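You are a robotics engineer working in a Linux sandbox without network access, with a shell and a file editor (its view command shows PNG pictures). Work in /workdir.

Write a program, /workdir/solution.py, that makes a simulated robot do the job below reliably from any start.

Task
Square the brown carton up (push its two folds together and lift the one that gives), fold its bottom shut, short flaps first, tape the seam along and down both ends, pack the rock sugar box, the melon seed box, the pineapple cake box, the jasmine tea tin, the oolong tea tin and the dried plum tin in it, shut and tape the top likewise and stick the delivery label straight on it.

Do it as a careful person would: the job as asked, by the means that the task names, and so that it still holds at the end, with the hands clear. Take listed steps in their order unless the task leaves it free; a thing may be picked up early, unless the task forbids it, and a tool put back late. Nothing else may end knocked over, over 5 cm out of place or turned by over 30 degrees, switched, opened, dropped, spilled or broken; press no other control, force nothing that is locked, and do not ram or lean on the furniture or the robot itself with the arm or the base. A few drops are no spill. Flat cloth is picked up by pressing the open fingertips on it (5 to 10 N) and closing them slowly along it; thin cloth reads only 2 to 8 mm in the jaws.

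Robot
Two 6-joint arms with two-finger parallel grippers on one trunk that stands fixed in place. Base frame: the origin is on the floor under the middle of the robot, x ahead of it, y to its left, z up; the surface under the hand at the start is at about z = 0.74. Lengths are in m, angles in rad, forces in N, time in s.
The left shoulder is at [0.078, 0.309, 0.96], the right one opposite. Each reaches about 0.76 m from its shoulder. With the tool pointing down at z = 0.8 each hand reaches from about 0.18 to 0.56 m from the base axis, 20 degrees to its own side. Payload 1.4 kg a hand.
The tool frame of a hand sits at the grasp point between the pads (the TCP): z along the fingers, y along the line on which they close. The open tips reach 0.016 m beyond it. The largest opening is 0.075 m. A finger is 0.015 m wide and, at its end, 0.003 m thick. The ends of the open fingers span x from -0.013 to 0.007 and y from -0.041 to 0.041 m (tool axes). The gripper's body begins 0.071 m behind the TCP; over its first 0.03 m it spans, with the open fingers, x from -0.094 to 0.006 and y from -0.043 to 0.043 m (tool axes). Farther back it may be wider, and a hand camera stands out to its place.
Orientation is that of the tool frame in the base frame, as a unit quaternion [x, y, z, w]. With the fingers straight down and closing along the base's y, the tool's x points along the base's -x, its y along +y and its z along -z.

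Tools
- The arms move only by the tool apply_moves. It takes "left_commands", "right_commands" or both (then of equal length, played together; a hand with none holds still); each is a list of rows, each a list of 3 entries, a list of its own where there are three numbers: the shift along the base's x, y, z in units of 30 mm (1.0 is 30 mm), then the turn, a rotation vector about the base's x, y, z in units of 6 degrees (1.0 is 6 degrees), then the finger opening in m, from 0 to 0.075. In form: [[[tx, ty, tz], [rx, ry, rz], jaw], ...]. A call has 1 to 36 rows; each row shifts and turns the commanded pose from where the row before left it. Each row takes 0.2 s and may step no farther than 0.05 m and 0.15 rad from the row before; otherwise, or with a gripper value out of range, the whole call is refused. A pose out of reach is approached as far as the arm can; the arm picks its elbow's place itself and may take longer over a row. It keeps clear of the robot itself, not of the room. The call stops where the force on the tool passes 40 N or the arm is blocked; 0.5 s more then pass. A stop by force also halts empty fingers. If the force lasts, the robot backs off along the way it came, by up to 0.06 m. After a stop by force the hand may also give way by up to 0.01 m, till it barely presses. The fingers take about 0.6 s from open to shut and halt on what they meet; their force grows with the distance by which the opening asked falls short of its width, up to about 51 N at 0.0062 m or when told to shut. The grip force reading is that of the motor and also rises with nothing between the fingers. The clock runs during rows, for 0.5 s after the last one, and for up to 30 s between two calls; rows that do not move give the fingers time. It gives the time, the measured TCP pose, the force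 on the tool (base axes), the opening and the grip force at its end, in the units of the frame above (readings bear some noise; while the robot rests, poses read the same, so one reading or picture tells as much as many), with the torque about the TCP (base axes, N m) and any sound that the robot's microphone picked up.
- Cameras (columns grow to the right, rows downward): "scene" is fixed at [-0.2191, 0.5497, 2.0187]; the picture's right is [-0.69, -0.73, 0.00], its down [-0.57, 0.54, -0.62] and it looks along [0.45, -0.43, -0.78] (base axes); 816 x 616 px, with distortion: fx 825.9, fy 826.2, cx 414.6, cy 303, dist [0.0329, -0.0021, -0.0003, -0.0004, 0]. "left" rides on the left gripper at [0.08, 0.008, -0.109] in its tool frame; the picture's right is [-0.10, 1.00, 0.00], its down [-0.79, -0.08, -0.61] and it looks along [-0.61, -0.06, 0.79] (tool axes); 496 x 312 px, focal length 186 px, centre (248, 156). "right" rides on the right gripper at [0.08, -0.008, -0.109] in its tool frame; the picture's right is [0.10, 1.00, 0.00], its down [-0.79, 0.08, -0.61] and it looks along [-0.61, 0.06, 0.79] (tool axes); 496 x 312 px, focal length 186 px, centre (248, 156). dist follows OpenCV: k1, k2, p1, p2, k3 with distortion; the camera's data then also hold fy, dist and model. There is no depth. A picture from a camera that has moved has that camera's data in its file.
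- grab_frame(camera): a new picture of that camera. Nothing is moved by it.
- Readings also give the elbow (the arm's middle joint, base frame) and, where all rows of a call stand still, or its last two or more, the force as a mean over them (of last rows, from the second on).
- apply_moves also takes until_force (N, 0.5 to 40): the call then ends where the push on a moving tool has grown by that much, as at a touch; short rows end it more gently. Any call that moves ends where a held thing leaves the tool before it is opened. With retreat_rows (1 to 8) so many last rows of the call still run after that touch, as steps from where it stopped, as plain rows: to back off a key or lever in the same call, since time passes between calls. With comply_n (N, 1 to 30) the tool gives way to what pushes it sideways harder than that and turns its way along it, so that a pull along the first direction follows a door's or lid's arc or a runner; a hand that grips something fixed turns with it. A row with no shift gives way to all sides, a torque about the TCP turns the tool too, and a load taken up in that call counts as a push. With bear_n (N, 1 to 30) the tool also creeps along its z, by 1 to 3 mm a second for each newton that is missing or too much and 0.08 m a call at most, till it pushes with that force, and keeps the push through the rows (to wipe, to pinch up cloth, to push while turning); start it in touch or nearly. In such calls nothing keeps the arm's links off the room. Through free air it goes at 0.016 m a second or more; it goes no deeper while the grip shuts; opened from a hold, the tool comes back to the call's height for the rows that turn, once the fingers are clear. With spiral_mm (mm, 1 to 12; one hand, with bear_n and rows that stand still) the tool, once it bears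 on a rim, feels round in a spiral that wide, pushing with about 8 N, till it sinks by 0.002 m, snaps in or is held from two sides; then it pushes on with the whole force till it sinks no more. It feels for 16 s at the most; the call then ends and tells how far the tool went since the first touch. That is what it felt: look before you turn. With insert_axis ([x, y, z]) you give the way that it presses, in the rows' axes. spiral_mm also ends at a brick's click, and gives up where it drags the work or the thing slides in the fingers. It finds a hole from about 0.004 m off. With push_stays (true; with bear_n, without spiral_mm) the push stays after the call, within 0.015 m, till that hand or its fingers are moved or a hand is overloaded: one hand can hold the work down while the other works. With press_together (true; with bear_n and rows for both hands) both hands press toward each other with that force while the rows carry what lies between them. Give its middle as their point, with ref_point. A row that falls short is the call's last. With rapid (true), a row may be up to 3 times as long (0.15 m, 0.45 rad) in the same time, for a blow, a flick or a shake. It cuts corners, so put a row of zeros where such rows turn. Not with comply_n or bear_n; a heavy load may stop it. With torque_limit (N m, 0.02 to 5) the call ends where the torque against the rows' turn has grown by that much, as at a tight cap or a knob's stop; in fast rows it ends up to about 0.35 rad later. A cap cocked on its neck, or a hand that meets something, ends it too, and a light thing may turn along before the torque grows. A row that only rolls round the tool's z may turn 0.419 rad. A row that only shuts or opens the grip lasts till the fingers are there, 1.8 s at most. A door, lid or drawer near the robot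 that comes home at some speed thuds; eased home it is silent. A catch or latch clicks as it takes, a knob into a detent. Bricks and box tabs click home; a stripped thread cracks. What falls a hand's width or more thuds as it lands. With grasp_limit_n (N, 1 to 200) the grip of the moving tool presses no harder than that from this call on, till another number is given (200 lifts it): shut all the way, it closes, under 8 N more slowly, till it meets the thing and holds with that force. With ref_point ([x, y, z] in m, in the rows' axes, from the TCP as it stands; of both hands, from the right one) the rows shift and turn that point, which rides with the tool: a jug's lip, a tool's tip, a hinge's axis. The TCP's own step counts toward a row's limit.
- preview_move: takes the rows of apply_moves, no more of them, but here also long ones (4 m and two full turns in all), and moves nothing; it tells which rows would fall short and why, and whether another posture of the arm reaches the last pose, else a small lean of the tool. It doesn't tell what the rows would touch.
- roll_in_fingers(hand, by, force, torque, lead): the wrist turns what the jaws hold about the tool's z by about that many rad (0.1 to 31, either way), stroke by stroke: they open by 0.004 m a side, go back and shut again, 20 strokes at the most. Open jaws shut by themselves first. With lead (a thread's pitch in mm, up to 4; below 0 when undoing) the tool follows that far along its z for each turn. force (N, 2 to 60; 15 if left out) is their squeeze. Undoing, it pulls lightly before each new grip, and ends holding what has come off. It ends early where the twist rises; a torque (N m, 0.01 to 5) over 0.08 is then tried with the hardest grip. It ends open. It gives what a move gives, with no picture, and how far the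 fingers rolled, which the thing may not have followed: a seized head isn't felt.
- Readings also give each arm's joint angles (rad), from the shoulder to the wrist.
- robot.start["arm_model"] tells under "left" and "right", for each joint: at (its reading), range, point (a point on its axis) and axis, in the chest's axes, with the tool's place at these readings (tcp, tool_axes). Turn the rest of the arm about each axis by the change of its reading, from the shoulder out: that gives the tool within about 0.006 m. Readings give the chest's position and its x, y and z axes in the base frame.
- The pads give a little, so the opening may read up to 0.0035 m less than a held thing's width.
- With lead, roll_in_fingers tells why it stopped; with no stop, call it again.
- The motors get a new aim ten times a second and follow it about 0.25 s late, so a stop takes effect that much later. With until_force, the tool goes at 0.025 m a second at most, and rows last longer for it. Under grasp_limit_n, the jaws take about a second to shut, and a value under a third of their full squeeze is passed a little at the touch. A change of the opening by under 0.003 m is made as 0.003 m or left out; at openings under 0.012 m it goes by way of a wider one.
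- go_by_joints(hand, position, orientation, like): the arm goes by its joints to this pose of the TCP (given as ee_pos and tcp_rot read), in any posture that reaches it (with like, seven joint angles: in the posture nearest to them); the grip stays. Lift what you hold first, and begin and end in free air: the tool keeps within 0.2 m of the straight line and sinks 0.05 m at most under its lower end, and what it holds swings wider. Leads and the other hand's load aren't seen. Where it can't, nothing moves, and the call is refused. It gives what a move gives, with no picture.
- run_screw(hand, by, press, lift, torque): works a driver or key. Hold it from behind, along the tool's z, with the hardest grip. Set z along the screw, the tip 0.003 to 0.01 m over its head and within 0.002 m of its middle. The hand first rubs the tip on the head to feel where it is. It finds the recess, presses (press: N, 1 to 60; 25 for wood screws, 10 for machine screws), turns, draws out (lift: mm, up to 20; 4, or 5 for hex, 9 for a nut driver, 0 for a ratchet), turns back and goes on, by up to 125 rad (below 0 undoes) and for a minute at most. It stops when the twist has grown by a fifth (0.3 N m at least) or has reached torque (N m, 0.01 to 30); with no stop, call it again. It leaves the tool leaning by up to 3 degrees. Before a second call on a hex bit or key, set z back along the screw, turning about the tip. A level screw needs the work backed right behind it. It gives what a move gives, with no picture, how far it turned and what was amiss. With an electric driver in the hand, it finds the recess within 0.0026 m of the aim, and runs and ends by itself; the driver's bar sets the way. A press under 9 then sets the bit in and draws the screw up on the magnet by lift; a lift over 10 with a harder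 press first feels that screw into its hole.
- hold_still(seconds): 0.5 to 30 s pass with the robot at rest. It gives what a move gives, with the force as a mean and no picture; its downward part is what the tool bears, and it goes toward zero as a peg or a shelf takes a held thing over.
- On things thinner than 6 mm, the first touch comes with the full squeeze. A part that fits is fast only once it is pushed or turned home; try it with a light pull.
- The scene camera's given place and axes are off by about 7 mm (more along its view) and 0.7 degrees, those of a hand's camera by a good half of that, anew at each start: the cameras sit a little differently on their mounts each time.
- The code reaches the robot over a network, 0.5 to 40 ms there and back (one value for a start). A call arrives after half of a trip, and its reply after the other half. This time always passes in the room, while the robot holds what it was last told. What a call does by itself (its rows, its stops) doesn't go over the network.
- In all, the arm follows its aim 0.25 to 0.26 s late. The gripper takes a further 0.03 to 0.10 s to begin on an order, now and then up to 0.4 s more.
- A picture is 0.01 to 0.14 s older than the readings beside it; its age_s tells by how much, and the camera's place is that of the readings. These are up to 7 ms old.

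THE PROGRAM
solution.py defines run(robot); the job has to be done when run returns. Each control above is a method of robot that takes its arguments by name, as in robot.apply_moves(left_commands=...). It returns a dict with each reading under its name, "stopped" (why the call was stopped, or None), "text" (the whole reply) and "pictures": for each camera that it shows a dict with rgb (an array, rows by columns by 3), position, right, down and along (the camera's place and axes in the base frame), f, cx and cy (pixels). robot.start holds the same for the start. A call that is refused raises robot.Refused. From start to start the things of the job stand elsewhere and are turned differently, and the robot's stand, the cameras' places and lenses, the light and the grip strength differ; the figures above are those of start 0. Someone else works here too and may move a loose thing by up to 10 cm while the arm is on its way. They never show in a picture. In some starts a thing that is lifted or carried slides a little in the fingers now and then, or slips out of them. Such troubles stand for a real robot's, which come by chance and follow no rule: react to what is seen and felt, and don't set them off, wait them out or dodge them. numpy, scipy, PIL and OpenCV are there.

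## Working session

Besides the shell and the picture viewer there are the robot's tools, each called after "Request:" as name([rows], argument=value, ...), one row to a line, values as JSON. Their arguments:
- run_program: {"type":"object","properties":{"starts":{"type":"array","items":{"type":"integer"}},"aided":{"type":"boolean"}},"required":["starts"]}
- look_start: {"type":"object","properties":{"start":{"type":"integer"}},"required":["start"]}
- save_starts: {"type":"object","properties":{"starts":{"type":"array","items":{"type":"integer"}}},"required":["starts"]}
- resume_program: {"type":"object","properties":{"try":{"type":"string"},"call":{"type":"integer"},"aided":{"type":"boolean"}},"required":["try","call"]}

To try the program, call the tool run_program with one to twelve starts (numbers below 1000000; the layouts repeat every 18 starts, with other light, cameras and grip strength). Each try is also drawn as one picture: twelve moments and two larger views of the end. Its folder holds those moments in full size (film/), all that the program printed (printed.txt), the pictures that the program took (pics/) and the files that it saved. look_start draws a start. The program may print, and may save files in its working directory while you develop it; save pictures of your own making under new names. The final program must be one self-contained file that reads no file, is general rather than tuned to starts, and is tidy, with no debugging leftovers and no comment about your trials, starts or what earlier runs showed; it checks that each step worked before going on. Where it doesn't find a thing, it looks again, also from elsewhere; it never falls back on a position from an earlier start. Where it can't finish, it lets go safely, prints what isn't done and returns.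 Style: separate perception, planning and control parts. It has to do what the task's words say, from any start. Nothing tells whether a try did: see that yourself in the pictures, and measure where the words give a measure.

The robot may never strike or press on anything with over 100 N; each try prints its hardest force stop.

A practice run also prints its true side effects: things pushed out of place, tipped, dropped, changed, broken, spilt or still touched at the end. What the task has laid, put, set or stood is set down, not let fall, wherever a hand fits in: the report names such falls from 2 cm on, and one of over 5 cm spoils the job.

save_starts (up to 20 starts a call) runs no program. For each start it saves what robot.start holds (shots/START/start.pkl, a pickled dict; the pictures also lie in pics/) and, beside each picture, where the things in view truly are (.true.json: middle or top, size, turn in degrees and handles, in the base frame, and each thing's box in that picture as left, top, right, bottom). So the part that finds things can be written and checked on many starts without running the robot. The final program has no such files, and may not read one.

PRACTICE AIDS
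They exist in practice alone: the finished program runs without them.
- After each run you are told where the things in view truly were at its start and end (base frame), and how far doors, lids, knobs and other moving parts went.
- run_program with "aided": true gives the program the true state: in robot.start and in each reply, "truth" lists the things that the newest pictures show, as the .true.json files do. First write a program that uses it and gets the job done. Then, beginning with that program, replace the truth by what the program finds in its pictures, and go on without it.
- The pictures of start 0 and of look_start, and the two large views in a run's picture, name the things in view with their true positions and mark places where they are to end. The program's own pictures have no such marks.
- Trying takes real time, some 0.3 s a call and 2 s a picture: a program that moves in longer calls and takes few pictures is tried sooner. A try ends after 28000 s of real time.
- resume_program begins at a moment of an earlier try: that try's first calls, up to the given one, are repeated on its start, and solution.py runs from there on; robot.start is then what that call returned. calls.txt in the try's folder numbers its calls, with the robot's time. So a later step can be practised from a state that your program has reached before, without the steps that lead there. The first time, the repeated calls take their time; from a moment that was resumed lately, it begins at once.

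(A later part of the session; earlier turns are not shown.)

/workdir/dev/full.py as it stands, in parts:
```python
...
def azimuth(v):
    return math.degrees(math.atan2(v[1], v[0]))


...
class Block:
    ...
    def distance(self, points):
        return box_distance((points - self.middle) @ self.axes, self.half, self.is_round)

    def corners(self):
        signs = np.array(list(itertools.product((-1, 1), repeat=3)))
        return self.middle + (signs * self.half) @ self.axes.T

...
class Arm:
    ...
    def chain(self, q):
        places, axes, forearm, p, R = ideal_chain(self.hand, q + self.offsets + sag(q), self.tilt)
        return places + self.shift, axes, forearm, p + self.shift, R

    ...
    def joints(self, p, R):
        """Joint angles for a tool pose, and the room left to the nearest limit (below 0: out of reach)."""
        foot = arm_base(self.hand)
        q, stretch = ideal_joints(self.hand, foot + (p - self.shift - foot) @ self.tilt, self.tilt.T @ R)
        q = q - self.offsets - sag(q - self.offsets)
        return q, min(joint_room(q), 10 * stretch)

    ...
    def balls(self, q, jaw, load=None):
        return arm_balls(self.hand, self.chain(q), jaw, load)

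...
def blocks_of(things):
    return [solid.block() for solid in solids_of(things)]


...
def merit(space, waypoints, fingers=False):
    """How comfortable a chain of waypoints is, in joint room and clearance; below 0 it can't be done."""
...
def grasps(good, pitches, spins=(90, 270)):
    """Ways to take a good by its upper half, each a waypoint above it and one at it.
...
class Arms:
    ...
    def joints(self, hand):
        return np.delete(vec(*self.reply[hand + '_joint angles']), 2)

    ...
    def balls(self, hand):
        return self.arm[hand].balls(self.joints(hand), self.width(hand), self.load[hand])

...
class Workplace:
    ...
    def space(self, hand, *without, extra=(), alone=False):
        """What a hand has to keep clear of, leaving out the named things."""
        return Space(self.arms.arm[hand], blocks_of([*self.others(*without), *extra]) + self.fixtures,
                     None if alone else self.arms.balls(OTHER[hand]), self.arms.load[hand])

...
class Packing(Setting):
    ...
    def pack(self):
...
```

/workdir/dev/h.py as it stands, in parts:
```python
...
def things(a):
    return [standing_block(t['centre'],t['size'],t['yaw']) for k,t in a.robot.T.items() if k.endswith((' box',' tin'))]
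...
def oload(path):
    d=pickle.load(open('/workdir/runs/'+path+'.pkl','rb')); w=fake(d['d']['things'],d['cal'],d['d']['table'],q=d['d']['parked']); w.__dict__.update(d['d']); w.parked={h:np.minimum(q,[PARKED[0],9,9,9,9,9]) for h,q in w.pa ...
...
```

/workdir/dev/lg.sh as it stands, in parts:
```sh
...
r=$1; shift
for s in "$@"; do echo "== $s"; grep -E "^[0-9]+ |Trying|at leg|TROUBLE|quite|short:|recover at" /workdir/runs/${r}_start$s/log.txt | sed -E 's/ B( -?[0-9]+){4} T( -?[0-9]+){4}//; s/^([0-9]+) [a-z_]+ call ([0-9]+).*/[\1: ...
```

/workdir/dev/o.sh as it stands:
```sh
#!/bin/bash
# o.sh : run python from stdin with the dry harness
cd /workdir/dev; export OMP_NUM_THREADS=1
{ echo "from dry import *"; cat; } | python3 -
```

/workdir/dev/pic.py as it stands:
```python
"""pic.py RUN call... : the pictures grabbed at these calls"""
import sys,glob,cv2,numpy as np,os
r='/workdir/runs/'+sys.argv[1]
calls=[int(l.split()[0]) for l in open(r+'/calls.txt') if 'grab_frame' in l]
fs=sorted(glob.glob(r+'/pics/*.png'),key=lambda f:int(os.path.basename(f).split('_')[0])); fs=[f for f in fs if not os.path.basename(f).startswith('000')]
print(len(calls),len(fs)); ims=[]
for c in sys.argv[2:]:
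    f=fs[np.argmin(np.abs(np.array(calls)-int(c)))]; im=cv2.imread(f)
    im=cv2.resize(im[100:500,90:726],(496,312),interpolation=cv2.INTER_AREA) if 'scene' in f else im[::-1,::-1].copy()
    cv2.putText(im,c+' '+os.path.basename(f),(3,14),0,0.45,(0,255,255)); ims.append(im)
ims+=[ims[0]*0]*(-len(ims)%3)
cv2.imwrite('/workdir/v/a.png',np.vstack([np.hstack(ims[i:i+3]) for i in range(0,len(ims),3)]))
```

Request:
resume_program(try="122_start79", call=179, aided=true)

```text
start 79: the program ran to its end; ended at 501 s after 42 calls; force stops 0; side effects: none; picture: runs/126_start79/film.png
truly, at the start (base frame, m): brown carton middle [0.395, -0.25, 0.742], turned -53.0 degrees; rock sugar box middle [0.37, -0.022, 0.758], turned -61.0 degrees; brown carton inside top [0.359, -0.277, 0.818], turned -53.0 degrees; melon seed box middle [0.412, 0.076, 0.759], turned 80.0 degrees; pineapple cake box middle [0.662, 0.066, 0.755], turned -30.0 degrees; jasmine tea tin middle [0.476, -0.026, 0.76], turned -159.0 degrees; oolong tea tin middle [0.632, -0.03, 0.76], turned 165.0 degrees; dried plum tin middle [0.524, 0.093, 0.757], turned -80.0 degrees; delivery label middle [0.644, -0.188, 0.815], turned -77.0 degrees; brown carton left bottom flap middle [0.306, -0.273, 0.748], turned to 0.0 degrees (shut 90.0, open 0.0); brown carton left wall middle [0.374, -0.222, 0.748], turned to 2.0 degrees (shut 90.0, open 0.0); brown carton front bottom flap middle [0.324, -0.304, 0.742], turned to 0.0 degrees (shut 90.0, open 0.0); brown carton left top flap middle [0.441, -0.171, 0.748], turned to 0.0 degrees (shut 90.0, open 0.0); brown carton front top flap middle [0.466, -0.197, 0.742], turned to 0.0 degrees (shut 90.0, open 0.0); brown carton back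 bottom flap middle [0.414, -0.423, 0.751], turned to 0.0 degrees (shut 90.0, open 0.0); brown carton back wall middle [0.485, -0.37, 0.751], turned to 178.0 degrees (shut 90.0, open 0.0)
truly, at the end (base frame, m): brown carton middle [0.315, -0.102, 0.866], turned -103.0 degrees; rock sugar box middle [0.59, 0.128, 0.758], turned 0.0 degrees; brown carton inside top [0.39, -0.119, 0.911], turned -103.0 degrees; melon seed box middle [0.412, 0.076, 0.759], turned 80.0 degrees; pineapple cake box middle [0.662, 0.066, 0.755], turned -30.0 degrees; jasmine tea tin middle [0.335, 0.132, 0.76], turned 166.0 degrees; oolong tea tin middle [0.632, -0.03, 0.76], turned 165.0 degrees; dried plum tin middle [0.524, 0.093, 0.757], turned -80.0 degrees; delivery label middle [0.644, -0.188, 0.815], turned -77.0 degrees; brown carton right wall middle [0.366, -0.227, 0.866], turned to 91.1 degrees (shut 90.0, open 0.0); brown carton right bottom flap middle [0.373, -0.189, 0.913], turned to 90.3 degrees (shut 90.0, open 0.0); brown carton front bottom flap middle [0.314, -0.102, 0.955], turned to -1.2 degrees (shut 90.0, open 0.0)
truly, parts that move: brown carton left bottom flap turns from 90 (shut) to 0 (open) degrees: 0 at the start, 0 to 146.4 on the way, 87.9 at the end; brown carton left wall turns from 90 (shut) to 0 (open) degrees: 2 at the start, 2 to 135 on the way, 91.1 at the end; brown carton front bottom flap turns from 90 (shut) to 0 (open) degrees: 0 at the start, -2.5 to 0.5 on the way, -1.2 at the end; brown carton left top flap turns from 90 (shut) to 0 (open) degrees: 0 at the start, 0 to 0 on the way, 0 at the end; brown carton front top flap turns from 90 (shut) to 0 (open) degrees: 0 at the start, -1.2 to 0 on the way, -0.8 at the end; brown carton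 back bottom flap turns from 90 (shut) to 0 (open) degrees: 0 at the start, 0 to 0 on the way, 0 at the end; brown carton back wall turns from 90 (shut) to 0 (open) degrees: 178 at the start, 45 to 178 on the way, 88.9 at the end; brown carton back top flap turns from 90 (shut) to 0 (open) degrees: -0 at the start, -0 to 2.1 on the way, 2.1 at the end
   1 [ 312 -104  866] y-103 t90 sh94 B 0 0 0 0 T 0 -0 -1 2 l e[ 1  1 -1] F[ 1 -1  1]
   2 [ 313 -104  866] y-103 t90 sh93 B 0 0 0 0 T 0 -0 -1 2 l e[ 0 -1  0] F[1 0 0]
   3 [ 313 -104  867] y-103 t90 sh93 B 0 0 -1 0 T 0 -0 -1 2 l e[1 0 0] F[-1  1 -3]
   4 [ 313 -104  867] y-102 t90 sh91 B 0 0 -1 0 T 0 -0 -1 2 l e[1 0 0] F[ 0  1 -5]
   6 [ 313 -104  867] y-102 t90 sh91 B 0 0 -1 0 T 0 -0 -1 2 r e[-3  0 -1] F[ 1  0 -1]
   7 [ 315 -103  866] y-102 t90 sh91 B 0 42 -1 0 T 0 -0 -1 2 r e[-9  1 -3] F[ 1  5 -4]
   8 [ 316 -103  866] y-102 t90 sh89 B 0 151 -1 0 T 0 -0 -1 2 r e[-15 -13  -8] F[ 0 -2 -2]
   9 [ 315 -103  866] y-102 t90 sh87 B 0 101 -1 0 T 0 -0 -1 2 r e[-3  0 -4] F[ 0 -1  0]
   10 [ 315 -104  867] y-102 t90 sh88 B 0 90 -0 0 T 0 -0 -1 2 l e[1 0 0] F[ 0 -1  0]
   11 [ 315 -104  866] y-102 t90 sh88 B 0 90 -0 0 T 0 -0 -1 2 l e[ 2  0 -1] F[0 0 0]
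   12 [ 315 -104  866] y-102 t90 sh88 B 0 90 -0 0 T 0 -0 -1 2 l e[ 0 -2 -3] F[-2  2  0]
   saw [315 -99 866] y-103 sh87 0 88 0 0 | true [ 315 -104  866] y-102 t90 sh88 B 0 90 -0 0 T 0 -0 -1 2
   1 [ 315 -104  866] y-102 t90 sh88 B 0 90 -0 0 T 0 -0 -1 2 r e[-2 -2 -1] F[0 0 0]
   2 [ 314 -104  866] y-103 t90 sh88 B 0 90 -1 0 T 0 -0 -0 2 r e[-2 -2  0] F[ 0  0 -1]
   3 [ 315 -102  866] y-103 t90 sh88 B 0 90 -2 0 T 0 -0 -0 2 r e[-1  0 -1] F[ 0  0 -1]
   4 [ 315 -102  866] y-103 t90 sh88 B 0 90 -2 0 T 0 -0 -0 2 r e[-1 -1 -2] F[ 1  0 -4]
   6 [ 315 -102  866] y-103 t90 sh87 B 0 90 -2 0 T 0 -0 -0 2 l e[0 2 0] F[ 0  0 -1]
   7 [ 314 -102  866] y-103 t90 sh87 B 54 90 -2 0 T 0 -0 -0 2 l e[-12  -2  -8] F[ 2 -5 -2]
   8 [ 315 -102  866] y-103 t90 sh90 B 146 90 -2 0 T 0 -0 -1 2 l e[ -4  14 -10] F[ 2  2 -3]
   9 [ 315 -102  866] y-103 t90 sh91 B 88 90 -2 0 T 0 -0 -1 2 l e[ 2 -1 -7] F[1 0 1]
   10 [ 315 -102  867] y-103 t90 sh91 B 88 90 -1 0 T 0 -0 -1 2 r e[-1 -2  0] F[ 1  0 -1]
   11 [ 315 -102  866] y-103 t90 sh91 B 88 90 -1 0 T 0 -0 -1 2 r e[-1 -1 -3] F[1 0 0]
   12 [ 315 -102  866] y-103 t90 sh91 B 88 90 -1 0 T 0 -0 -1 2 r e[-3  0 -5] F[0 0 0]
   saw [315 -97 866] y-104 sh91 87 88 0 0 | true [ 315 -102  866] y-103 t90 sh91 B 88 90 -1 0 T 0 -0 -1 2
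fold_short_flaps fold_short_flaps call 221 cpu 4 [ 315 -102  866] y-103 t90 sh91 B 88 90 -1 0 T 0 -0 -1 2
DONE recovered at []
```

```bash
cd /workdir; sed -n '/^5 turn/,/^6 pack/p' runs/122_start81/log.txt | sed -E 's/ B( -?[0-9]+){4} T( -?[0-9]+){4}//' | cut -c1-200 | head -50; sed -n '/^7 fold/,/^8 tape/p' runs/122_start88/log.txt | cut -c1-200 | head -60
```

```text
5 turn_over call 369 cpu 3 [ 446 -143  792] y-91 t90 sh88
   3 [ 422 -124  793] y-12 t90 sh88 l e[0 1 0] F[ 0 -1  0]
   saw [ 394 -271  793] y-12 sh91 0 0 0 0 | true [ 422 -124  792] y-12 t90 sh88
   at leg 1 of 2 [ 422 -124  792] y-12 t90 sh88 [ 8.  0. 30.] 0.0718
Trying again: the right hand is not where it should be.
   recover at call 522 [ 422 -124  792] y-12 t90 sh88
   saw [ 394 -271  793] y-12 sh91 0 0 0 0 | true [ 422 -124  792] y-12 t90 sh88
   at leg 1 of 2 [ 422 -124  792] y-12 t90 sh88 [13.  2. 55.] 0.0718
Trying again: stopped in row 1 (right hand): the arm was blocked (upper arm on something outside).
   recover at call 547 [ 422 -124  792] y-12 t90 sh88
   saw [ 393 -271  793] y-12 sh91 0 0 0 0 | true [ 422 -124  792] y-12 t90 sh88
   at leg 1 of 2 [ 422 -124  792] y-12 t90 sh88 [ 7.  5. 39.] 0.0714
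Trying again: stopped in row 1 (right hand): the arm was blocked (upper arm on something outside).
   recover at call 621 [ 422 -124  792] y-12 t90 sh88
   saw [ 394 -270  793] y-12 sh92 0 0 0 0 | true [ 422 -124  792] y-12 t90 sh88
   at leg 1 of 2 [ 422 -124  792] y-12 t90 sh88 [ 8.  5. 34.] 0.0745
Trying again: the right hand is not where it should be.
   recover at call 641 [ 422 -124  792] y-12 t90 sh88
   saw [ 394 -271  793] y-12 sh92 0 0 0 0 | true [ 422 -124  792] y-12 t90 sh88
   at leg 0 of 2 [ 422 -124  792] y-12 t90 sh88 [14.  6. 56.] 0.0745
Trying again: the right hand is not where it should be.
   recover at call 659 [ 422 -124  792] y-12 t90 sh88
   saw [ 394 -271  793] y-12 sh92 0 0 0 0 | true [ 422 -124  792] y-12 t90 sh88
   at leg 1 of 2 [ 422 -124  792] y-12 t90 sh88 [ 8.  3. 33.] 0.0745
Trying again: the right hand is not where it should be.
   recover at call 681 [ 422 -124  792] y-12 t90 sh88
   saw [ 393 -271  793] y-12 sh91 0 0 0 0 | true [ 422 -124  792] y-12 t90 sh88
   at leg 1 of 2 [ 422 -124  792] y-12 t90 sh88 [ 9.  2. 34.] 0.0745
Trying again: the right hand is not where it should be.
   recover at call 699 [ 422 -124  792] y-12 t90 sh88
   saw [ 394 -271  793] y-12 sh91 0 0 0 0 | true [ 422 -124  792] y-12 t90 sh88
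   at leg 1 of 2 [ 422 -124  792] y-12 t90 sh88 [ 6.  2. 35.] 0.0745
Trying again: stopped in row 1 (right hand): the arm was blocked (upper arm on something outside).
   recover at call 724 [ 422 -124  792] y-12 t90 sh88
   saw [ 394 -271  793] y-12 sh91 0 0 0 0 | true [ 422 -124  792] y-12 t90 sh88
   at leg 1 of 2 [ 422 -124  792] y-12 t90 sh88 [ 4.  4. 16.] 0.0745
Trying again: the right hand is not where it should be.
   recover at call 749 [ 422 -124  792] y-12 t90 sh88
   saw [ 394 -270  793] y-12 sh91 0 0 0 0 | true [ 422 -124  792] y-12 t90 sh88
   at leg 1 of 2 [ 422 -124  792] y-12 t90 sh88 [ 4.  0. 15.] 0.0745
Trying again: the right hand is not where it should be.
   recover at call 775 [ 422 -124  792] y-12 t90 sh88
   saw [ 393 -271  793] y-12 sh91 0 0 0 0 | true [ 422 -124  792] y-12 t90 sh88
   saw [ 396 -270  793] y-12 sh91 0 0 0 0 | true [ 423 -123  792] y-11 t90 sh88
6 pack call 828 cpu 23 [ 423 -123  792] y-11 t90 sh88
7 fold_short_flaps call 734 cpu 3 [ 465 -103  792] y-88 t90 sh89 B 92 90 90 90 T 91 57 0 2
   3 [ 511 -197  793] y-55 t90 sh89 B 92 90 90 90 T 91 57 0 0 l e[-2 -1  4] F[1 0 0]
   saw [ 384 -286  793] y-55 sh91 93 57 0 0 | true [ 510 -197  792] y-55 t90 sh89 B 91 90 90 90 T 91 57 0 0
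   5 [ 511 -197  792] y-56 t90 sh89 B 91 90 90 90 T 91 95 0 0 r e[ 3 -3 -4] F[ 0  0 -2]
   6 [ 511 -197  792] y-56 t90 sh89 B 91 90 90 90 T 91 95 0 0 l e[-4  2  1] F[ 0 -1 -4]
   7 [ 511 -197  792] y-56 t90 sh89 B 91 90 90 90 T 91 95 10 0 l e[-4  1  1] F[ 2 -2 -3]
   8 [ 511 -197  793] y-55 t90 sh89 B 91 90 90 90 T 91 95 20 0 l e[-4  2  1] F[ 1 -1 -3]
   9 [ 511 -197  792] y-55 t90 sh89 B 91 90 90 90 T 91 95 35 0 l e[-5  1  1] F[ 1 -3 -3]
   10 [ 511 -197  792] y-55 t90 sh89 B 91 90 90 90 T 91 95 50 0 l e[-6  0  1] F[ 1 -2 -3]
   11 [ 511 -197  792] y-55 t90 sh89 B 91 90 90 90 T 91 95 65 0 l e[-5  1  0] F[ 1  0 -4]
   12 [ 511 -197  792] y-55 t90 sh89 B 91 90 90 90 T 91 96 80 0 l e[-5  0 -1] F[ 1 -1 -3]
   13 [ 511 -198  792] y-55 t90 sh89 B 91 90 90 90 T 91 96 52 0 l e[-4  0  3] F[ 1 -1 -1]
   15 [ 511 -198  792] y-55 t90 sh89 B 91 90 90 90 T 91 96 47 0 l e[-4  0  0] F[-1  0  0]
   saw [ 386 -287  793] y-55 sh91 92 88 0 46 | true [ 511 -198  792] y-55 t90 sh89 B 91 90 90 90 T 91 86 45 0
   4 [ 510 -198  793] y-55 t90 sh89 B 91 90 90 90 T 91 86 45 -0 l e[-7  1  2] F[ 3 -3 -3]
   5 [ 511 -199  792] y-55 t90 sh89 B 91 90 90 90 T 91 86 45 9 l e[-5  1  1] F[ 2  0 -2]
   6 [ 512 -199  792] y-55 t90 sh89 B 91 90 90 90 T 91 86 45 18 l e[-5  1  2] F[ 0  0 -2]
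   7 [ 512 -199  792] y-55 t90 sh89 B 91 90 90 90 T 91 86 45 33 l e[-4  1  2] F[ 1  0 -4]
   8 [ 512 -199  792] y-55 t90 sh89 B 91 90 90 90 T 91 87 45 48 l e[-4  2  2] F[-1  2 -3]
   9 [ 512 -198  792] y-55 t90 sh89 B 91 90 90 90 T 91 88 45 64 l e[-3  3  1] F[ 2 -3 -5]
   10 [ 512 -198  792] y-55 t90 sh89 B 91 90 90 90 T 91 89 45 80 l e[-3  2  1] F[ 1 -1 -4]
   11 [ 513 -199  792] y-55 t90 sh89 B 91 90 90 90 T 91 88 45 51 l e[-3  1  3] F[ 0 -1 -1]
   13 [ 513 -199  792] y-55 t90 sh89 B 91 90 90 90 T 91 87 45 45 l e[-3  0 -1] F[1 0 0]
   saw [ 386 -288  793] y-55 sh90 92 87 44 46 | true [ 513 -199  792] y-55 t90 sh89 B 91 90 90 90 T 91 87 45 45
   3 [ 477 -160  792] y-54 t90 sh89 B 91 90 90 90 T 91 87 45 45 l e[ 4 -4 17] F[ 1 -4  0] r e[ 0  1 -7] F[-6  8 -2]
   saw [ 351 -253  793] y-54 sh91 93 87 45 44 | true [ 476 -160  792] y-54 t90 sh89 B 91 90 90 90 T 91 87 45 45
   3 [ 502 -119  792] y-54 t90 sh89 B 91 90 90 90 T 91 87 45 45 l e[ 4 -4 14] F[ 2 -3 -1] r e[ 0  2 -7] F[-4  6 -1]
   saw [ 377 -213  793] y-54 sh91 93 87 45 44 | true [ 502 -119  792] y-54 t90 sh89 B 91 90 90 90 T 91 87 45 45
   3 [ 502 -119  792] y-54 t90 sh89 B 91 90 90 90 T 91 87 45 45 r e[ 2 -2 -1] F[ 3 -2 -2]
   4 [ 502 -118  792] y-54 t90 sh89 B 91 90 90 90 T 90 90 89 89 l e[-7  8 -5] F[  0   1 -10]
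   5 [ 502 -118  792] y-54 t90 sh89 B 91 90 90 90 T 90 90 90 90 l e[-8  7 -6] F[  0  -1 -12] r e[  1  -2 -14] F[1 0 0]
   at leg 6 of 17 [ 501 -118  792] y-55 t90 sh89 B 91 90 90 90 T 90 90 90 90 [ 17. -44. -33.] 0.0218
Trying again: the right hand is not where it should be.
   recover at call 840 [ 501 -118  792] y-55 t90 sh89 B 91 90 90 90 T 90 90 90 90
   saw [ 374 -210  793] y-55 sh91 89 87 72 88 | true [ 501 -118  792] y-55 t90 sh89 B 91 90 90 90 T 90 90 90 90
   3 [ 501 -118  792] y-55 t90 sh89 B 91 90 90 90 T 90 90 90 90 r e[ 2 -4 -4] F[ 0 -1 -2]
   4 [ 501 -118  792] y-55 t90 sh89 B 91 90 90 90 T 90 90 90 90 l e[-7  6 -4] F[ -1   0 -11]
   at leg 6 of 17 [ 500 -118  792] y-55 t90 sh89 B 91 90 90 90 T 90 90 90 90 [ 16. -45. -36.] 0.0218
Trying again: the right hand is not where it should be.
   recover at call 898 [ 500 -118  792] y-55 t90 sh89 B 91 90 90 90 T 90 90 90 90
   saw [ 372 -209  793] y-55 sh91 89 87 72 88 | true [ 500 -118  792] y-55 t90 sh89 B 91 90 90 90 T 90 90 90 90
   3 [ 500 -118  792] y-55 t90 sh89 B 91 90 90 90 T 90 90 90 90 r e[ 0 -1  1] F[ 1  0 -1]
   3 [ 500 -118  792] y-55 t90 sh89 B 91 90 90 90 T 90 90 90 90 r e[ 3 -5 -3] F[ 2 -2  0]
   4 [ 500 -118  792] y-55 t90 sh89 B 91 90 90 90 T 90 90 90 90 l e[-7  8 -5] F[  0   0 -10]
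   at leg 6 of 17 [ 498 -118  792] y-56 t90 sh89 B 91 90 90 90 T 90 90 90 90 [ 18. -45. -32.] 0.0218
Trying again: the right hand is not where it should be.
   recover at call 971 [ 498 -118  792] y-56 t90 sh89 B 91 90 90 90 T 90 90 90 90
   saw [ 368 -206  793] y-56 sh91 89 87 72 88 | true [ 497 -117  792] y-56 t90 sh89 B 91 90 90 90 T 90 90 90 90
   3 [ 501 -120  792] y-55 t90 sh89 B 91 90 90 90 T 90 90 90 90 l e[ 5 -3 15] F[ 4 -6 -2] r e[-4  1 -4] F[0 5 1]
   saw [ 374 -211  793] y-55 sh91 89 87 72 88 | true [ 501 -120  792] y-55 t90 sh89 B 91 90 90 90 T 90 90 90 90
   3 [ 501 -120  792] y-55 t90 sh89 B 91 90 90 90 T 90 90 90 90 r e[ 4 -4 -2] F[ 2 -1 -1]
   4 [ 501 -120  792] y-55 t90 sh89 B 91 90 90 90 T 90 90 90 90 l e[-8  6 -5] F[  0   0 -11]
   9 [ 501 -120  792] y-55 t90 sh89 B 91 90 90 90 T 90 90 90 90 r e[ 7 -6 -6] F[ 1  2 -6]
   saw [ 374 -210  793] y-55 sh91 90 90 90 90 | true [ 502 -120  792] y-55 t90 sh89 B 91 90 90 90 T 90 90 90 90
8 tape call 1073 cpu 243 [ 502 -120  792] y-55 t90 sh89 B 91 90 90 90 T 90 90 90 90
```

```bash
cd /workdir; cat src/f5_goods.py; sed -n 1,119p src/b_arm.py
```

```text
# ======================================================================================
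# Planning: the goods
# ======================================================================================

FLOOR = TABLE + 2 * BOARD + 0.001           # of the taped carton
GOOD_WEIGHT = 0.6
PADS = vec(-0.003, 0, 0.006)                # where the fingers hold a good, in the tool frame


@dataclass
class Slot:
    """A place in the carton, the pitch at which a hand fits there, and the earlier slot that it stands on.

    The kinds tell, best first, whether tins (True) or boxes (False) are to go there; room is for their height.
    """
    along: float
    side: int
    pitch: float
    kinds: tuple
    room: float
    below: int = None


# The left end stays empty, so that its flap can be bent in far enough to stay down.
SLOTS = [*(Slot(0.072, side, 42, ({True}, {False}), 0.053) for side in (1, -1)),
         *(Slot(0.01, side, 83, ({False}, {True}), 0.09) for side in (1, -1)),
         *(Slot(0.072, side, 42, ({True, False},), 0.053, below) for below, side in enumerate((1, -1)))]


@dataclass
class Carry:
    """How one hand takes a good, sets it down and leaves it, and how the good then stands."""
    hand: str
    good: Good
    taking: list
    setting: list
    leaving: list
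    result: Good
    packs: bool = False


def width_across(good, grasp):
    return good.size[int(abs(grasp.R[:, 1] @ heading(good.yaw)) < 0.7)]


def grasps(good, pitches, spins=(90, 270)):
    """Ways to take a good by its upper half, each a waypoint above it and one at it.

    At a low pitch the hand's camera comes near the table, and the fingers don't get as deep.
    """
    for spin, pitch in itertools.product(range(0, 360, 15) if good.is_round else spins, pitches):
        R = aim(good.yaw + spin, pitch)
        depth = min(0.011, good.size[2] + (R @ (CAMERA - PADS))[2] - 0.014)
        grasp = Waypoint(good.place + (good.size[2] - depth) * Z - R @ PADS, R)
        grasp.jaw = min(OPEN, width_across(good, grasp) + 0.02 + 0.01 * bool(spin % 90 and not good.is_round))
        if depth > 0.004:
            yield [grasp.shifted(0.06 * Z), grasp]


def held(good, grasp):
    """A good as the load of the hand that has taken it."""
    solid = good.solids()[0].moved(grasp.R.T, -grasp.R.T @ grasp.p)
    corners = solid.middle + solid.shape.corners[::1 + 2 * good.is_round] @ solid.axes.T
    return Load(GOOD_WEIGHT, solid.middle, np.vstack([np.column_stack([corners, 0 * corners[:, 0]]), [*solid.middle, 0.02]]))


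def lowered(load, R, point, level):
    """The waypoint with the pads over a point and the load's lowest corner at a level."""
    return Waypoint(at_height(point - R @ PADS, level - (load.balls[:-1, :3] @ R[2]).min()), R)


def into_carton(hand, good, taking, carton, slot, level, flip):
    """The hand is almost as wide as the carton: it goes in along the middle, then leans to one side."""
    load, jaw = held(good, taking[-1]), width_across(good, taking[-1]) + 0.006
    R = aim(carton.yaw + flip, slot.pitch)
    leaning = R @ turn(X, -15 * slot.side * cos(flip))
    down = [lowered(load, R, carton.point(slot.along), carton.top()[2] + FLAP + 0.025),
            lowered(load, R, carton.point(slot.along), level + 0.055),
            lowered(load, leaning, carton.point(slot.along, 0.028 * slot.side), level + 0.046),
            lowered(load, leaning, carton.point(slot.along, 0.032 * slot.side), level)]
    out = [down[3], down[3].shifted(0.03 * Z - 0.008 * slot.side * carton.across), down[1], down[0]]
    result = replace(good, place=at_height(carton.point(slot.along, 0.038 * slot.side), level), yaw=carton.yaw + 90)
    return Carry(hand, good, taking, down, [replace(w, jaw=jaw) for w in out], result, True)


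def entering(carton, slot, level):
    """Ways for a hand to get in and out of a slot, with a tin as a sample."""
    sample = replace(GOODS[3], place=carton.place)
    for hand, flip in itertools.product((RIGHT, LEFT), (0, 180) if slot.pitch > 80 else (0,)):
        carry = into_carton(hand, sample, next(grasps(sample, [slot.pitch])), carton, slot, level, flip)
        yield [reach(hand, waypoint) for waypoint in carry.leaving]


def onto_table(hand, good, taking, result):
    down = [replace(riding(w, good, result), jaw=0) for w in taking]
    return Carry(hand, good, taking, down, [replace(w, jaw=taking[0].jaw) for w in down[::-1]], result)


def is_handy(space, good, pitch):
    return any(merit(space, taking[::-1], True) > 0.4 for taking in grasps(good, [pitch]))


def carrying(spaces, good, spots, suits):
    """A way to carry a good to the first of the spots where it then stands as suits; None if there is none."""
    if good.is_round:
        good = replace(good, yaw=azimuth(min((good.place - arm_base(hand) for hand in SIDE), key=norm)))
    spins = [side + skew for skew in (0, 14, -14) for side in (90, 270, 0, 180)]
    takings = [(min(0.4, merit(spaces[hand], taking[::-1], True)) - taking[1].jaw, hand, taking) for hand in SIDE
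               for taking in grasps(good, (85, 100, 70, 115, 58, 130, 48, 42, 37, 33, 30, 27), spins)]
    least = max(-0.03, max(option[0] for option in takings) - 0.15)
    takings = sorted((option for option in takings if option[0] > least), key=lambda option: -option[0])[:30]
    for spot in spots if takings else ():
        results = [replace(good, place=spot, yaw=yaw) for yaw in range(0, 360, 30)]
        for result in results * suits(results[0]) if good.is_round else filter(suits, results):
            for rating, hand, taking in takings:
                carry = onto_table(hand, good, taking, result)
                if merit(spaces[hand], carry.leaving, True) > rating:
                    return carry
    return None


class PackingPlanner:
    """Finds the next move toward filling a slot. space(hand, *without) tells what is in a hand's way."""

    def __init__(self, space, carton, slot, level):
        self.space, self.carton, self.slot, self.level = space, carton, slot, level
        self.entries = []
        for legs in entering(carton, slot, level):
            hand, way = next(iter(legs[0].chains)), [w for leg in legs for (w,) in leg.chains.values()]
            if merit(space(hand, *NAMES[3:]), way, True) > 0:
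                self.entries.append((hand, 180 * int(way[-1].R[:, 1] @ carton.across < 0)))

    def direct(self, good):
        """The best way to put a good straight into the slot, and its score; None if there is none."""
        top, best = 0.1, None
        for hand, flip in self.entries:
            space = self.space(hand, good.name)
            for tilt in (0, 7, -7, -13):
                for taking in grasps(good, [self.slot.pitch + tilt]) if top < 0.5 - abs(tilt) / 80 else ():
                    score = min(0.5, merit(space, taking[::-1], True)) - abs(tilt) / 80
                    if score > top:
                        top, best = score, into_carton(hand, good, taking, self.carton, self.slot, self.level, flip)
        return best, top

    def by_way_of(self, good, spots):
        """A way to set a good down on one of the spots, from where it can go straight into the slot."""
        spaces = {hand: self.space(hand, good.name) for hand in SIDE}
        return carrying(spaces, good, spots,
                        lambda result: any(is_handy(spaces[hand], result, self.slot.pitch) for hand, _ in self.entries))


def off_the_work(place):
    """How far a good at a place is outside the part of the table where the carton is worked on."""
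    return place[1] - np.interp(place[0], (0.3, 0.37, 0.47, 0.56, 0.62), (0.1, 0.055, 0.055, -0.01, -0.15))


def clearing(spaces, good, spots):
    """A way to set a good down out of the way, and if possible where the right hand can take it for packing."""
    spots = [spot for spot in spots if off_the_work(spot) > 0.025 and spot[1] > 0.03]
    pitch = SLOTS[0 if good.is_round else 2].pitch
    return (carrying(spaces, good, spots, lambda result: is_handy(spaces[RIGHT], result, pitch))
            or carrying(spaces, good, spots, lambda result: True))

# ======================================================================================
# Models: the arms
# ======================================================================================

LEFT, RIGHT = 'left', 'right'
SIDE = {LEFT: 1, RIGHT: -1}
OTHER = {LEFT: RIGHT, RIGHT: LEFT}
OPEN = 0.075
TIP = vec(-0.003, 0, 0.016)                 # end of the fingers, in the tool frame
GRIPPING_PITCH = 54                         # from here on the fingers press with their rubber ends
CAMERA = vec(0.08, 0, -0.109)
WRIST_TO_TCP = vec(0.044, 0, 0.1664)
UPPER_ARM, FOREARM, WRIST_LINK = 0.264, vec(0.245, 0, 0.06), 0.074
FLANGE = np.array([[0, 0, 1], [0, 1, 0], [-1, 0, 0.0]])
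JOINT_MIN = vec(-2.583, -1.536, 0.035, -1.536, 0.17, -2.059)   # joint 5 is kept off its singular ends
JOINT_MAX = vec(3.019, 2.059, 3.054, 1.536, 2.97, 2.059)
STIFFNESS = vec(80, 80, 80, 10, 10, 10)     # N m per radian
HEAD = Block(vec(-0.005, 0, 1.495), vec(0.07, 0.105, 0.05), np.eye(3))
TRUNK = Block(vec(0, 0, 0.86), vec(0.15, 0.4, 0.04), np.eye(3))
MAST = Block(vec(-0.03, 0, 1.2), vec(0.03, 0.03, 0.3), np.eye(3))


def arm_base(hand):
    return vec(0.06, 0.3 * SIDE[hand], 0.96)


def ideal_chain(hand, q, tilt=np.eye(3)):
    """Joint places, joint axes, the axes of the forearm and the pose of the tool, as the robot reckons them."""
    s = SIDE[hand]
    A1 = tilt @ from_rotvec(-s * q[0] * Z)
    A2 = A1 @ from_rotvec(q[1] * Y)
    A3 = A2 @ from_rotvec((q[2] - math.pi / 2) * Y)
    A4 = A3 @ from_rotvec(q[3] * Y)
    A5 = A4 @ from_rotvec(s * (q[4] - math.pi / 2) * Z)
    R = A5 @ from_rotvec(-s * q[5] * X) @ FLANGE
    shoulder = arm_base(hand) + 0.02 * A1[:, 0]
    elbow = shoulder + UPPER_ARM * A2[:, 2]
    bend = elbow + A3 @ FOREARM
    wrist = bend + WRIST_LINK * A4[:, 0]
    places = np.array([arm_base(hand), shoulder, elbow, bend, wrist, wrist])
    axes = np.array([-s * Z, A1[:, 1], A1[:, 1], A1[:, 1], s * A4[:, 2], -s * A5[:, 0]])
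    return places, axes, A3, wrist + R @ WRIST_TO_TCP, R


def ideal_pose(hand, q):
    return ideal_chain(hand, q)[3:]


def ideal_joints(hand, p, R):
    """Joint angles for a tool pose, and how much farther the arm could stretch."""
    s = SIDE[hand]
    w = p - R @ WRIST_TO_TCP - arm_base(hand)
    swing = math.atan2(w[1], w[0])
    A = from_rotvec(swing * Z)
    z = A.T @ R[:, 2]
    yaw = math.asin(min(1, max(-1, z[1])))
    pitch = math.atan2(-z[2], z[0])
    if pitch < -math.pi / 2:
        pitch += 2 * math.pi
    out = math.hypot(w[0], w[1]) - 0.02 - WRIST_LINK * math.cos(pitch)
    up = w[2] + WRIST_LINK * math.sin(pitch)
    span, lower = math.hypot(out, up), math.hypot(FOREARM[0], FOREARM[2])
    fold = math.acos(min(1, max(-1, (span ** 2 - UPPER_ARM ** 2 - lower ** 2) / (2 * UPPER_ARM * lower))))
    q2 = math.atan2(out, up) - math.atan2(lower * math.sin(fold), UPPER_ARM + lower * math.cos(fold))
    q3 = fold + math.atan2(FOREARM[2], FOREARM[0])
    B = (A @ from_rotvec(pitch * Y) @ from_rotvec(yaw * Z)).T @ R @ FLANGE.T
    q = vec(-s * swing, q2, q3, pitch - q2 - q3 + math.pi / 2, math.pi / 2 + s * yaw,
            -s * math.atan2(B[2, 1], B[1, 1]))
    return q, UPPER_ARM + lower - span


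def joint_room(q):
    return min((q - JOINT_MIN).min(), (JOINT_MAX - q).min())


def sag(q):
    """How far the joints give under the arm's own weight without the motors reading it."""
    wrist = 1.1 * math.sin(q[1] + q[2] + q[3])
    elbow = wrist + 4.9 * math.sin(q[1] + q[2] - 0.24)
    return vec(0, 0.0014 * (elbow + 9 * math.sin(q[1])), 0.0014 * elbow, 0.0096 * wrist, 0, 0)


FINGER_BALLS = np.array([[-0.003, 0.001, 0.012, 0.004], [-0.007, 0.003, -0.002, 0.007], [-0.003, 0.005, -0.022, 0.009],
                         [-0.025, 0.005, -0.016, 0.009], [-0.005, 0.009, -0.042, 0.011], [-0.03, 0.008, -0.038, 0.012],
                         [-0.055, 0.008, -0.037, 0.011]]
                        + [[x, 0.012, -0.06, 0.013] for x in (-0.005, -0.031, -0.057, -0.083)])
PALM_BALLS = np.array([[x, y, -0.088, 0.02] for x in (-0.076, -0.044, -0.012) for y in (-0.024, 0, 0.024)]
                      + [[-0.044, 0, -0.125, 0.034], [*CAMERA, 0.02], [0.045, 0, -0.125, 0.012],
                         [0.015, 0, -0.135, 0.012]])
TIP_BALLS, BOTH_FINGERS = 6, 2 * len(FINGER_BALLS)
CAMERA_BALL = BOTH_FINGERS + len(PALM_BALLS) - 3
FINGER_CORNERS = np.array([[x, y, 0.016] for x in (-0.013, 0.007) for y in (0, 0.003)]
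                          + [[0.007, 0, -0.07], [0.007, 0.025, -0.07], [0.007, 0.025, -0.05], [-0.065, 0, -0.035],
                             [-0.065, 0.02, -0.05]])
# The outline of the open left gripper, from left to right as its camera sees it; the right one is its mirror image.
GRIPPER_EDGES = np.array([[[6.7, -57.4, -44], [4.1, -45.4, -8]], [[-14.8, -37.5, 2], [-30.7, -37.5, -22]],
                          [[-6.8, -22, -67.7], [-6.8, -8, -67.7]], [[0.7, 8, -60.5], [0.7, 22, -60.5]],
                          [[-30.7, 37.5, -22], [-14.8, 37.5, 2]], [[4.1, 45.4, -8], [6.7, 57.4, -44]]]) / 1000


def lowest_of_tips(p, R):
    """The height of the lowest corner of the shut fingers' ends."""
    return (p + R @ TIP)[2] - np.abs(R[2, :2]) @ vec(0.01, 0.003)


def hand_balls(jaw):
    """The gripper as balls (x, y, z, radius) in the tool frame, the TIP_BALLS of the fingers' ends first."""
    finger = FINGER_BALLS + vec(0, jaw / 2, 0, 0)
    return np.vstack([np.stack([finger, finger * vec(1, -1, 1, 1)], axis=1).reshape(-1, 4), PALM_BALLS])


def arm_balls(hand, chain, jaw, load=None):
    """The gripper, what it holds and the links, as balls in the base frame; the last four are the upper arm."""
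    (_, shoulder, elbow, bend, wrist, _), axes, forearm, p, R = chain
    tool = hand_balls(jaw) if load is None else np.vstack([hand_balls(jaw), load.balls])
    root = elbow + FOREARM[2] * forearm[:, 2]
    links = [[*(wrist + out * SIDE[hand] * axes[4]), 0.033] for out in (0, 0.045, 0.077)] + [[*bend, 0.045]]
    links += [[*(root + (bend - root) * t), 0.038] for t in (0.8, 0.6, 0.4, 0.2)] + [[*(root + elbow) / 2, 0.06]]
    links += [[*(shoulder + (elbow - shoulder) * t), 0.045] for t in (0.75, 0.5, 0.25)] + [[*shoulder, 0.06]]
```

```bash
cd /workdir; python3 dev/pic.py 122_start81 514 516 542 617 745 770; dev/o.sh <<'E'
w=dry(oload('122_start81/5'))
tk=w.take
def take(c):
    q=w.arms.arm[c.hand].joints(c.taking[1].p,c.taking[1].R)[0]; b=w.arms.arm[c.hand].balls(q,0.07)
    d=np.min([k.distance(b[:,:3])-b[:,3] for k in blocks_of([w.carton])],axis=0)
    print(c.hand,c.good.name,c.good.place.round(2),np.degrees(q).round(),'d',(d[-11:]*1e3).round(), 'elbow',b[-5,:3].round(3)); return tk(c)
w.take=take; w.pack()
E
```

```text
226 226
right jasmine tea tin [0.49 0.06 0.74] [ 47.  47.  97. -11. 114.  29.] d [169.  72.  83. 104. 136. 175. 183. 155. 135. 131. 135.] elbow [ 0.238 -0.12   1.149]
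right dried plum tin [0.46 0.18 0.74] [ 56.  58.  77.  -5. 107.  21.] d [253. 144. 134. 130. 140. 162. 152. 137. 128. 130. 137.] elbow [ 0.226 -0.074  1.112]
right melon seed box [0.4  0.09 0.74] [ 52.  65.  51.  54.  84. -35.] d [255. 188. 171. 154. 149. 155. 127. 112. 112. 122. 136.] elbow [ 0.244 -0.079  1.093]
left rock sugar box [0.37 0.16 0.74] [ 23.  34. 111.  30.  92.  20.] d [223. 241. 268. 293. 324. 358. 372. 379. 380. 391. 396.] elbow [0.235 0.227 1.196]
right rock sugar box [ 0.38 -0.    0.74] [ 47.  45.  89.  40.  82. -70.] d [156. 109. 120. 136. 163. 197. 196. 161. 139. 133. 135.] elbow [ 0.231 -0.128  1.161]
right oolong tea tin [ 0.71 -0.    0.74] [26. 77. 43.  0. 96.  9.] d [141.  39.  35.  41.  60.  86.  70.  39.  53.  92. 132.] elbow [ 0.339 -0.163  1.039]
left pineapple cake box [0.61 0.06 0.74] [ 23.  69.  49.  30.  82. -14.] d [203. 208. 230. 246. 264. 282. 272. 299. 328. 366. 396.] elbow [0.32  0.194 1.081]
right pineapple cake box [ 0.38 -0.    0.74] [ 58.  45.  98.  30. 137.  90.] d [179. 112. 121. 137. 164. 198. 202. 175. 152. 142. 137.] elbow [ 0.198 -0.097  1.156]
```

View /workdir/v/a.png

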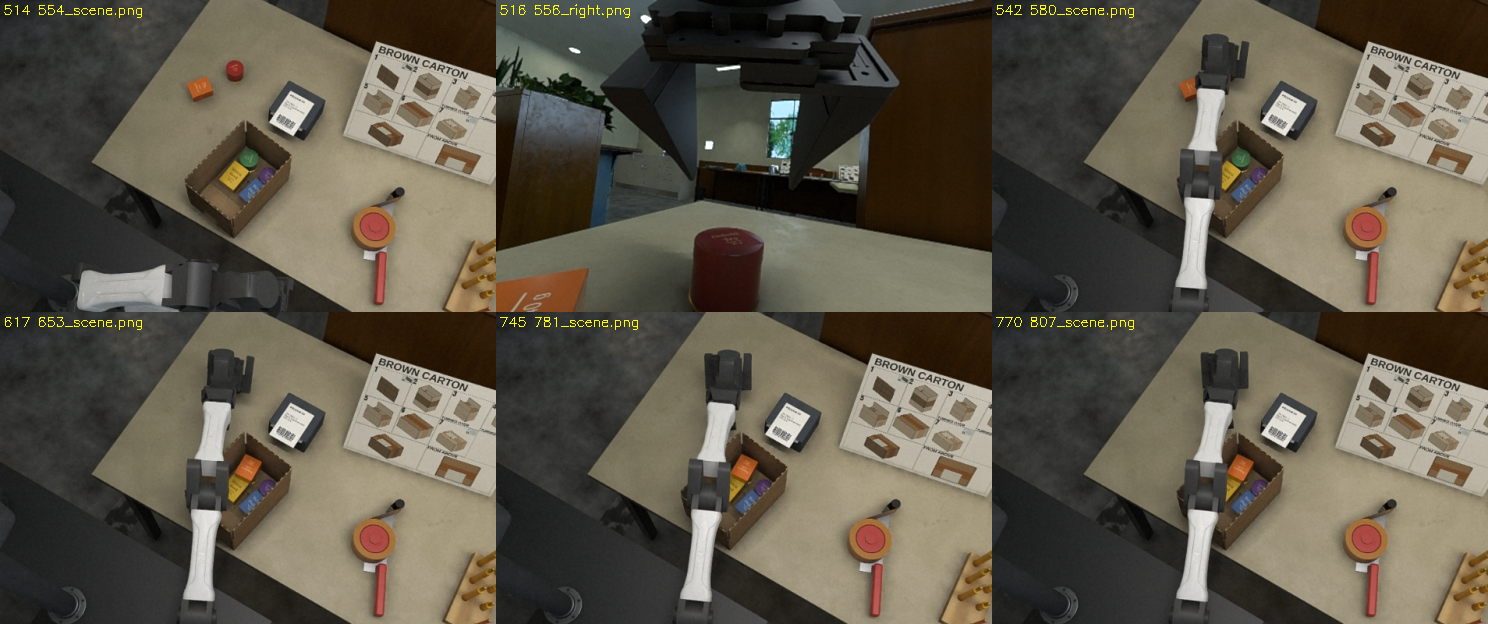

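```bash
cd /workdir; dev/o.sh <<'E'
w=dry(oload('122_start81/5'))
tk=w.take
def take(c):
    if 'oolong' in c.good.name:
      arm=w.arms.arm[c.hand]
      for up in (0,0.03,0.055):
        q=arm.joints(c.taking[1].p+up*Z+0.25*up*X,c.taking[1].R)[0]
        (_,sh,el,bend,wr,_),ax,fo,p,R=arm.chain(q)
        D=lambda P:(np.min([k.distance(np.array(P)) for k in blocks_of([w.carton])],axis=0)*1e3).round()
        print(up,'upper',D([sh+(el-sh)*t for t in np.linspace(0.3,1,8)]),'hull',D([el+(bend-el)*t for t in np.linspace(0,1,9)]),'wrist',D([wr]), el.round(3),bend.round(3))
        print('   table/trunk', (TRUNK.distance(np.array([sh+(el-sh)*t for t in np.linspace(0.1,1,8)]))*1e3).round(), [ (n,(np.min([k.distance(np.array([el,bend,wr,p])) for k in blocks_of([t])],axis=0)*1e3).round()) for n,t in w.things.items() if n in('feeder','pineapple cake box')])
    return tk(c)
w.take=take; w.pack(); print(w.carton, max(b.corners()[:,2].max() for b in blocks_of([w.carton])))
E
grep -h "was blocked" runs/*/log.txt runs/*/printed.txt | sed -E 's/.*was blocked//' | cut -c1-60 | sort | uniq -c
```

```text
0 upper [127. 110.  98.  89.  84.  86.  92. 102.] hull [102.  98.  82.  69.  60.  57.  60.  70.  84.] wrist [127.] [ 0.326 -0.169  1.013] [ 0.544 -0.063  0.944]
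   table/trunk [ 55.  63.  77.  99. 124. 152. 180. 209.] [('feeder', array([333., 181., 153., 159.])), ('pineapple cake box', array([413., 207., 144.,  79.]))]
0.03 upper [127. 110.  97.  88.  84.  85.  91. 102.] hull [102. 101.  89.  80.  75.  74.  78.  87.  99.] wrist [132.] [ 0.327 -0.171  1.012] [ 0.552 -0.063  0.974]
   table/trunk [ 55.  63.  77.  99. 124. 152. 180. 210.] [('feeder', array([332., 202., 171., 159.])), ('pineapple cake box', array([413., 230., 171.,  90.]))]
0.055 upper [125. 106.  92.  81.  75.  75.  81.  91.] hull [ 91.  94.  86.  81.  81.  85.  92. 103. 117.] wrist [141.] [ 0.33  -0.171  1.   ] [ 0.558 -0.062  0.999]
   table/trunk [ 53.  60.  73.  95. 120. 148. 177. 206.] [('feeder', array([322., 220., 189., 160.])), ('pineapple cake box', array([404., 251., 195., 105.]))]
Carton(place=array([ 0.405, -0.195,  0.74 ]), yaw=np.float64(-12.0), lying=False, taped=True, shear=np.float64(92.0125408324166), flaps={'left': 0.0, 'right': 0.0, 'near': 0.0, 'far': 0.0}) 0.91875
      8  
      1  (hand on 
      3  (hand on s
      1  (hand on something outside) | _play:1985 < follow:2013 call
      3  (hand on something outside); the commanded pose is now the 
      3  (upper arm on something outside).
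      1  |  call 55 recovered at []
      1  | perform:2334 < manoeuvre:2357 < square_up:2517 call 52 re
      2  | perform:2662 < manoeuvre:2686 < fold_long_flaps:3006 < ta
      2  | perform:2679 < manoeuvre:2707 < fold_long_flaps:3040 < ta
     11 .
```

```bash
cd /workdir; dev/o.sh <<'E'
w=dry(oload('122_start81/5')); w.things['carton']=replace(w.carton,place=vec(0.407,-0.197,TABLE),yaw=-12.)
g=w.things['oolong tea tin']; arm=w.arms.arm[RIGHT]; sp=w.space(RIGHT,g.name)
D=lambda P:(np.min([k.distance(np.array(P)) for k in blocks_of([w.carton])],axis=0)*1e3).round()
for pitch in (49,42,35,29):
    t=max(grasps(g,[pitch]),key=lambda t:merit(sp,t[::-1],True)); print(pitch,round(merit(sp,t[::-1],True),2),round(azimuth(t[1].R[:,2])))
    for up in (0,0.015,0.034,0.055):
        q=arm.joints(t[1].p,t[1].R)[0]-vec(0,up/0.65,0,0,0,0)
        (_,sh,el,bend,wr,_),ax,fo,p,R=arm.chain(q); root=el+0.06*fo[:,2]
        print('  ',up,'upper',D([sh+(el-sh)*t for t in np.linspace(0.3,1,8)]).min(),'hull',D([el+(bend-el)*t for t in np.linspace(0,1,9)]),'fore',D([root+(bend-root)*t for t in np.linspace(0,1,9)]).min())
E
```

```text
49 -1.03 17
   0 upper 47.0 hull [ 60.  64.  55.  52.  55.  63.  76.  91. 109.] fore 84.0
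   0.015 upper 52.0 hull [ 65.  69.  62.  60.  64.  72.  84.  98. 115.] fore 93.0
   0.034 upper 58.0 hull [ 71.  77.  71.  71.  75.  83.  95. 108. 125.] fore 105.0
   0.055 upper 65.0 hull [ 78.  85.  81.  82.  87.  95. 107. 120. 136.] fore 117.0
42 -0.18 17
   0 upper 41.0 hull [ 53.  57.  45.  41.  44.  54.  68.  84. 102.] fore 73.0
   0.015 upper 46.0 hull [ 58.  62.  52.  49.  52.  62.  75.  90. 108.] fore 82.0
   0.034 upper 52.0 hull [ 64.  68.  61.  60.  63.  72.  85.  99. 116.] fore 93.0
   0.055 upper 58.0 hull [ 71.  77.  71.  71.  76.  84.  96. 110. 126.] fore 105.0
35 0.48 17
   0 upper 85.0 hull [101.  97.  81.  69.  60.  57.  61.  72.  86.] fore 74.0
   0.015 upper 89.0 hull [107. 103.  89.  77.  69.  66.  69.  77.  90.] fore 82.0
   0.034 upper 95.0 hull [114. 111.  98.  87.  80.  77.  79.  86.  96.] fore 92.0
   0.055 upper 101.0 hull [121. 120. 108.  98.  92.  89.  90.  96. 106.] fore 103.0
29 0.2 17
   0 upper 97.0 hull [116. 109.  90.  73.  59.  50.  50.  58.  73.] fore 62.0
   0.015 upper 101.0 hull [122. 115.  97.  81.  68.  59.  57.  63.  75.] fore 68.0
   0.034 upper 107.0 hull [129. 123. 106.  91.  78.  69.  66.  70.  80.] fore 76.0
   0.055 upper 112.0 hull [136. 131. 116. 102.  90.  82.  78.  80.  87.] fore 86.0
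```

```bash
cd /workdir; ls runs/122_start81/film | tr '\n' ' '; echo; awk '$1>=515&&$1<=523 || $1>=543&&$1<=548 || $1>=617&&$1<=622|| $1>=637&&$1<=642|| $1>=656&&$1<=660' runs/122_start81/calls.txt | tr '\n' ';'; python3 dev/pic.py 122_start81 516 541 616 636 654 676 693 719 744
```

```text
00_0s.png 01_973s.png 02_1290s.png 03_1371s.png 04_1464s.png 05_1519s.png 06_1719s.png 07_1900s.png 08_2028s.png 09_2100s.png 10_2227s.png 11_2240s.png 
515 1089.9 s apply_moves;516 1090.0 s grab_frame;517 1090.0 s grab_frame;518 1091.2 s apply_moves;519 1092.0 s apply_moves;520 1092.8 s apply_moves;521 1093.5 s apply_moves;522 1094.3 s apply_moves;523 1095.4 s apply_moves;543 1130.7 s apply_moves;544 1131.4 s apply_moves;545 1132.3 s apply_moves;546 1133.1 s apply_moves;547 1134.1 s apply_moves;548 1135.1 s apply_moves;617 1238.1 s apply_moves;618 1239.1 s apply_moves;619 1239.8 s apply_moves;620 1240.6 s apply_moves;621 1241.5 s apply_moves;622 1242.5 s apply_moves;637 1273.4 s grab_frame;638 1273.5 s grab_frame;639 1274.7 s apply_moves;640 1275.4 s apply_moves;641 1276.7 s apply_moves;642 1277.6 s apply_moves;656 1308.3 s apply_moves;657 1308.3 s grab_frame;658 1308.4 s grab_frame;659 1309.6 s apply_moves;660 1310.6 s apply_moves;226 226
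```

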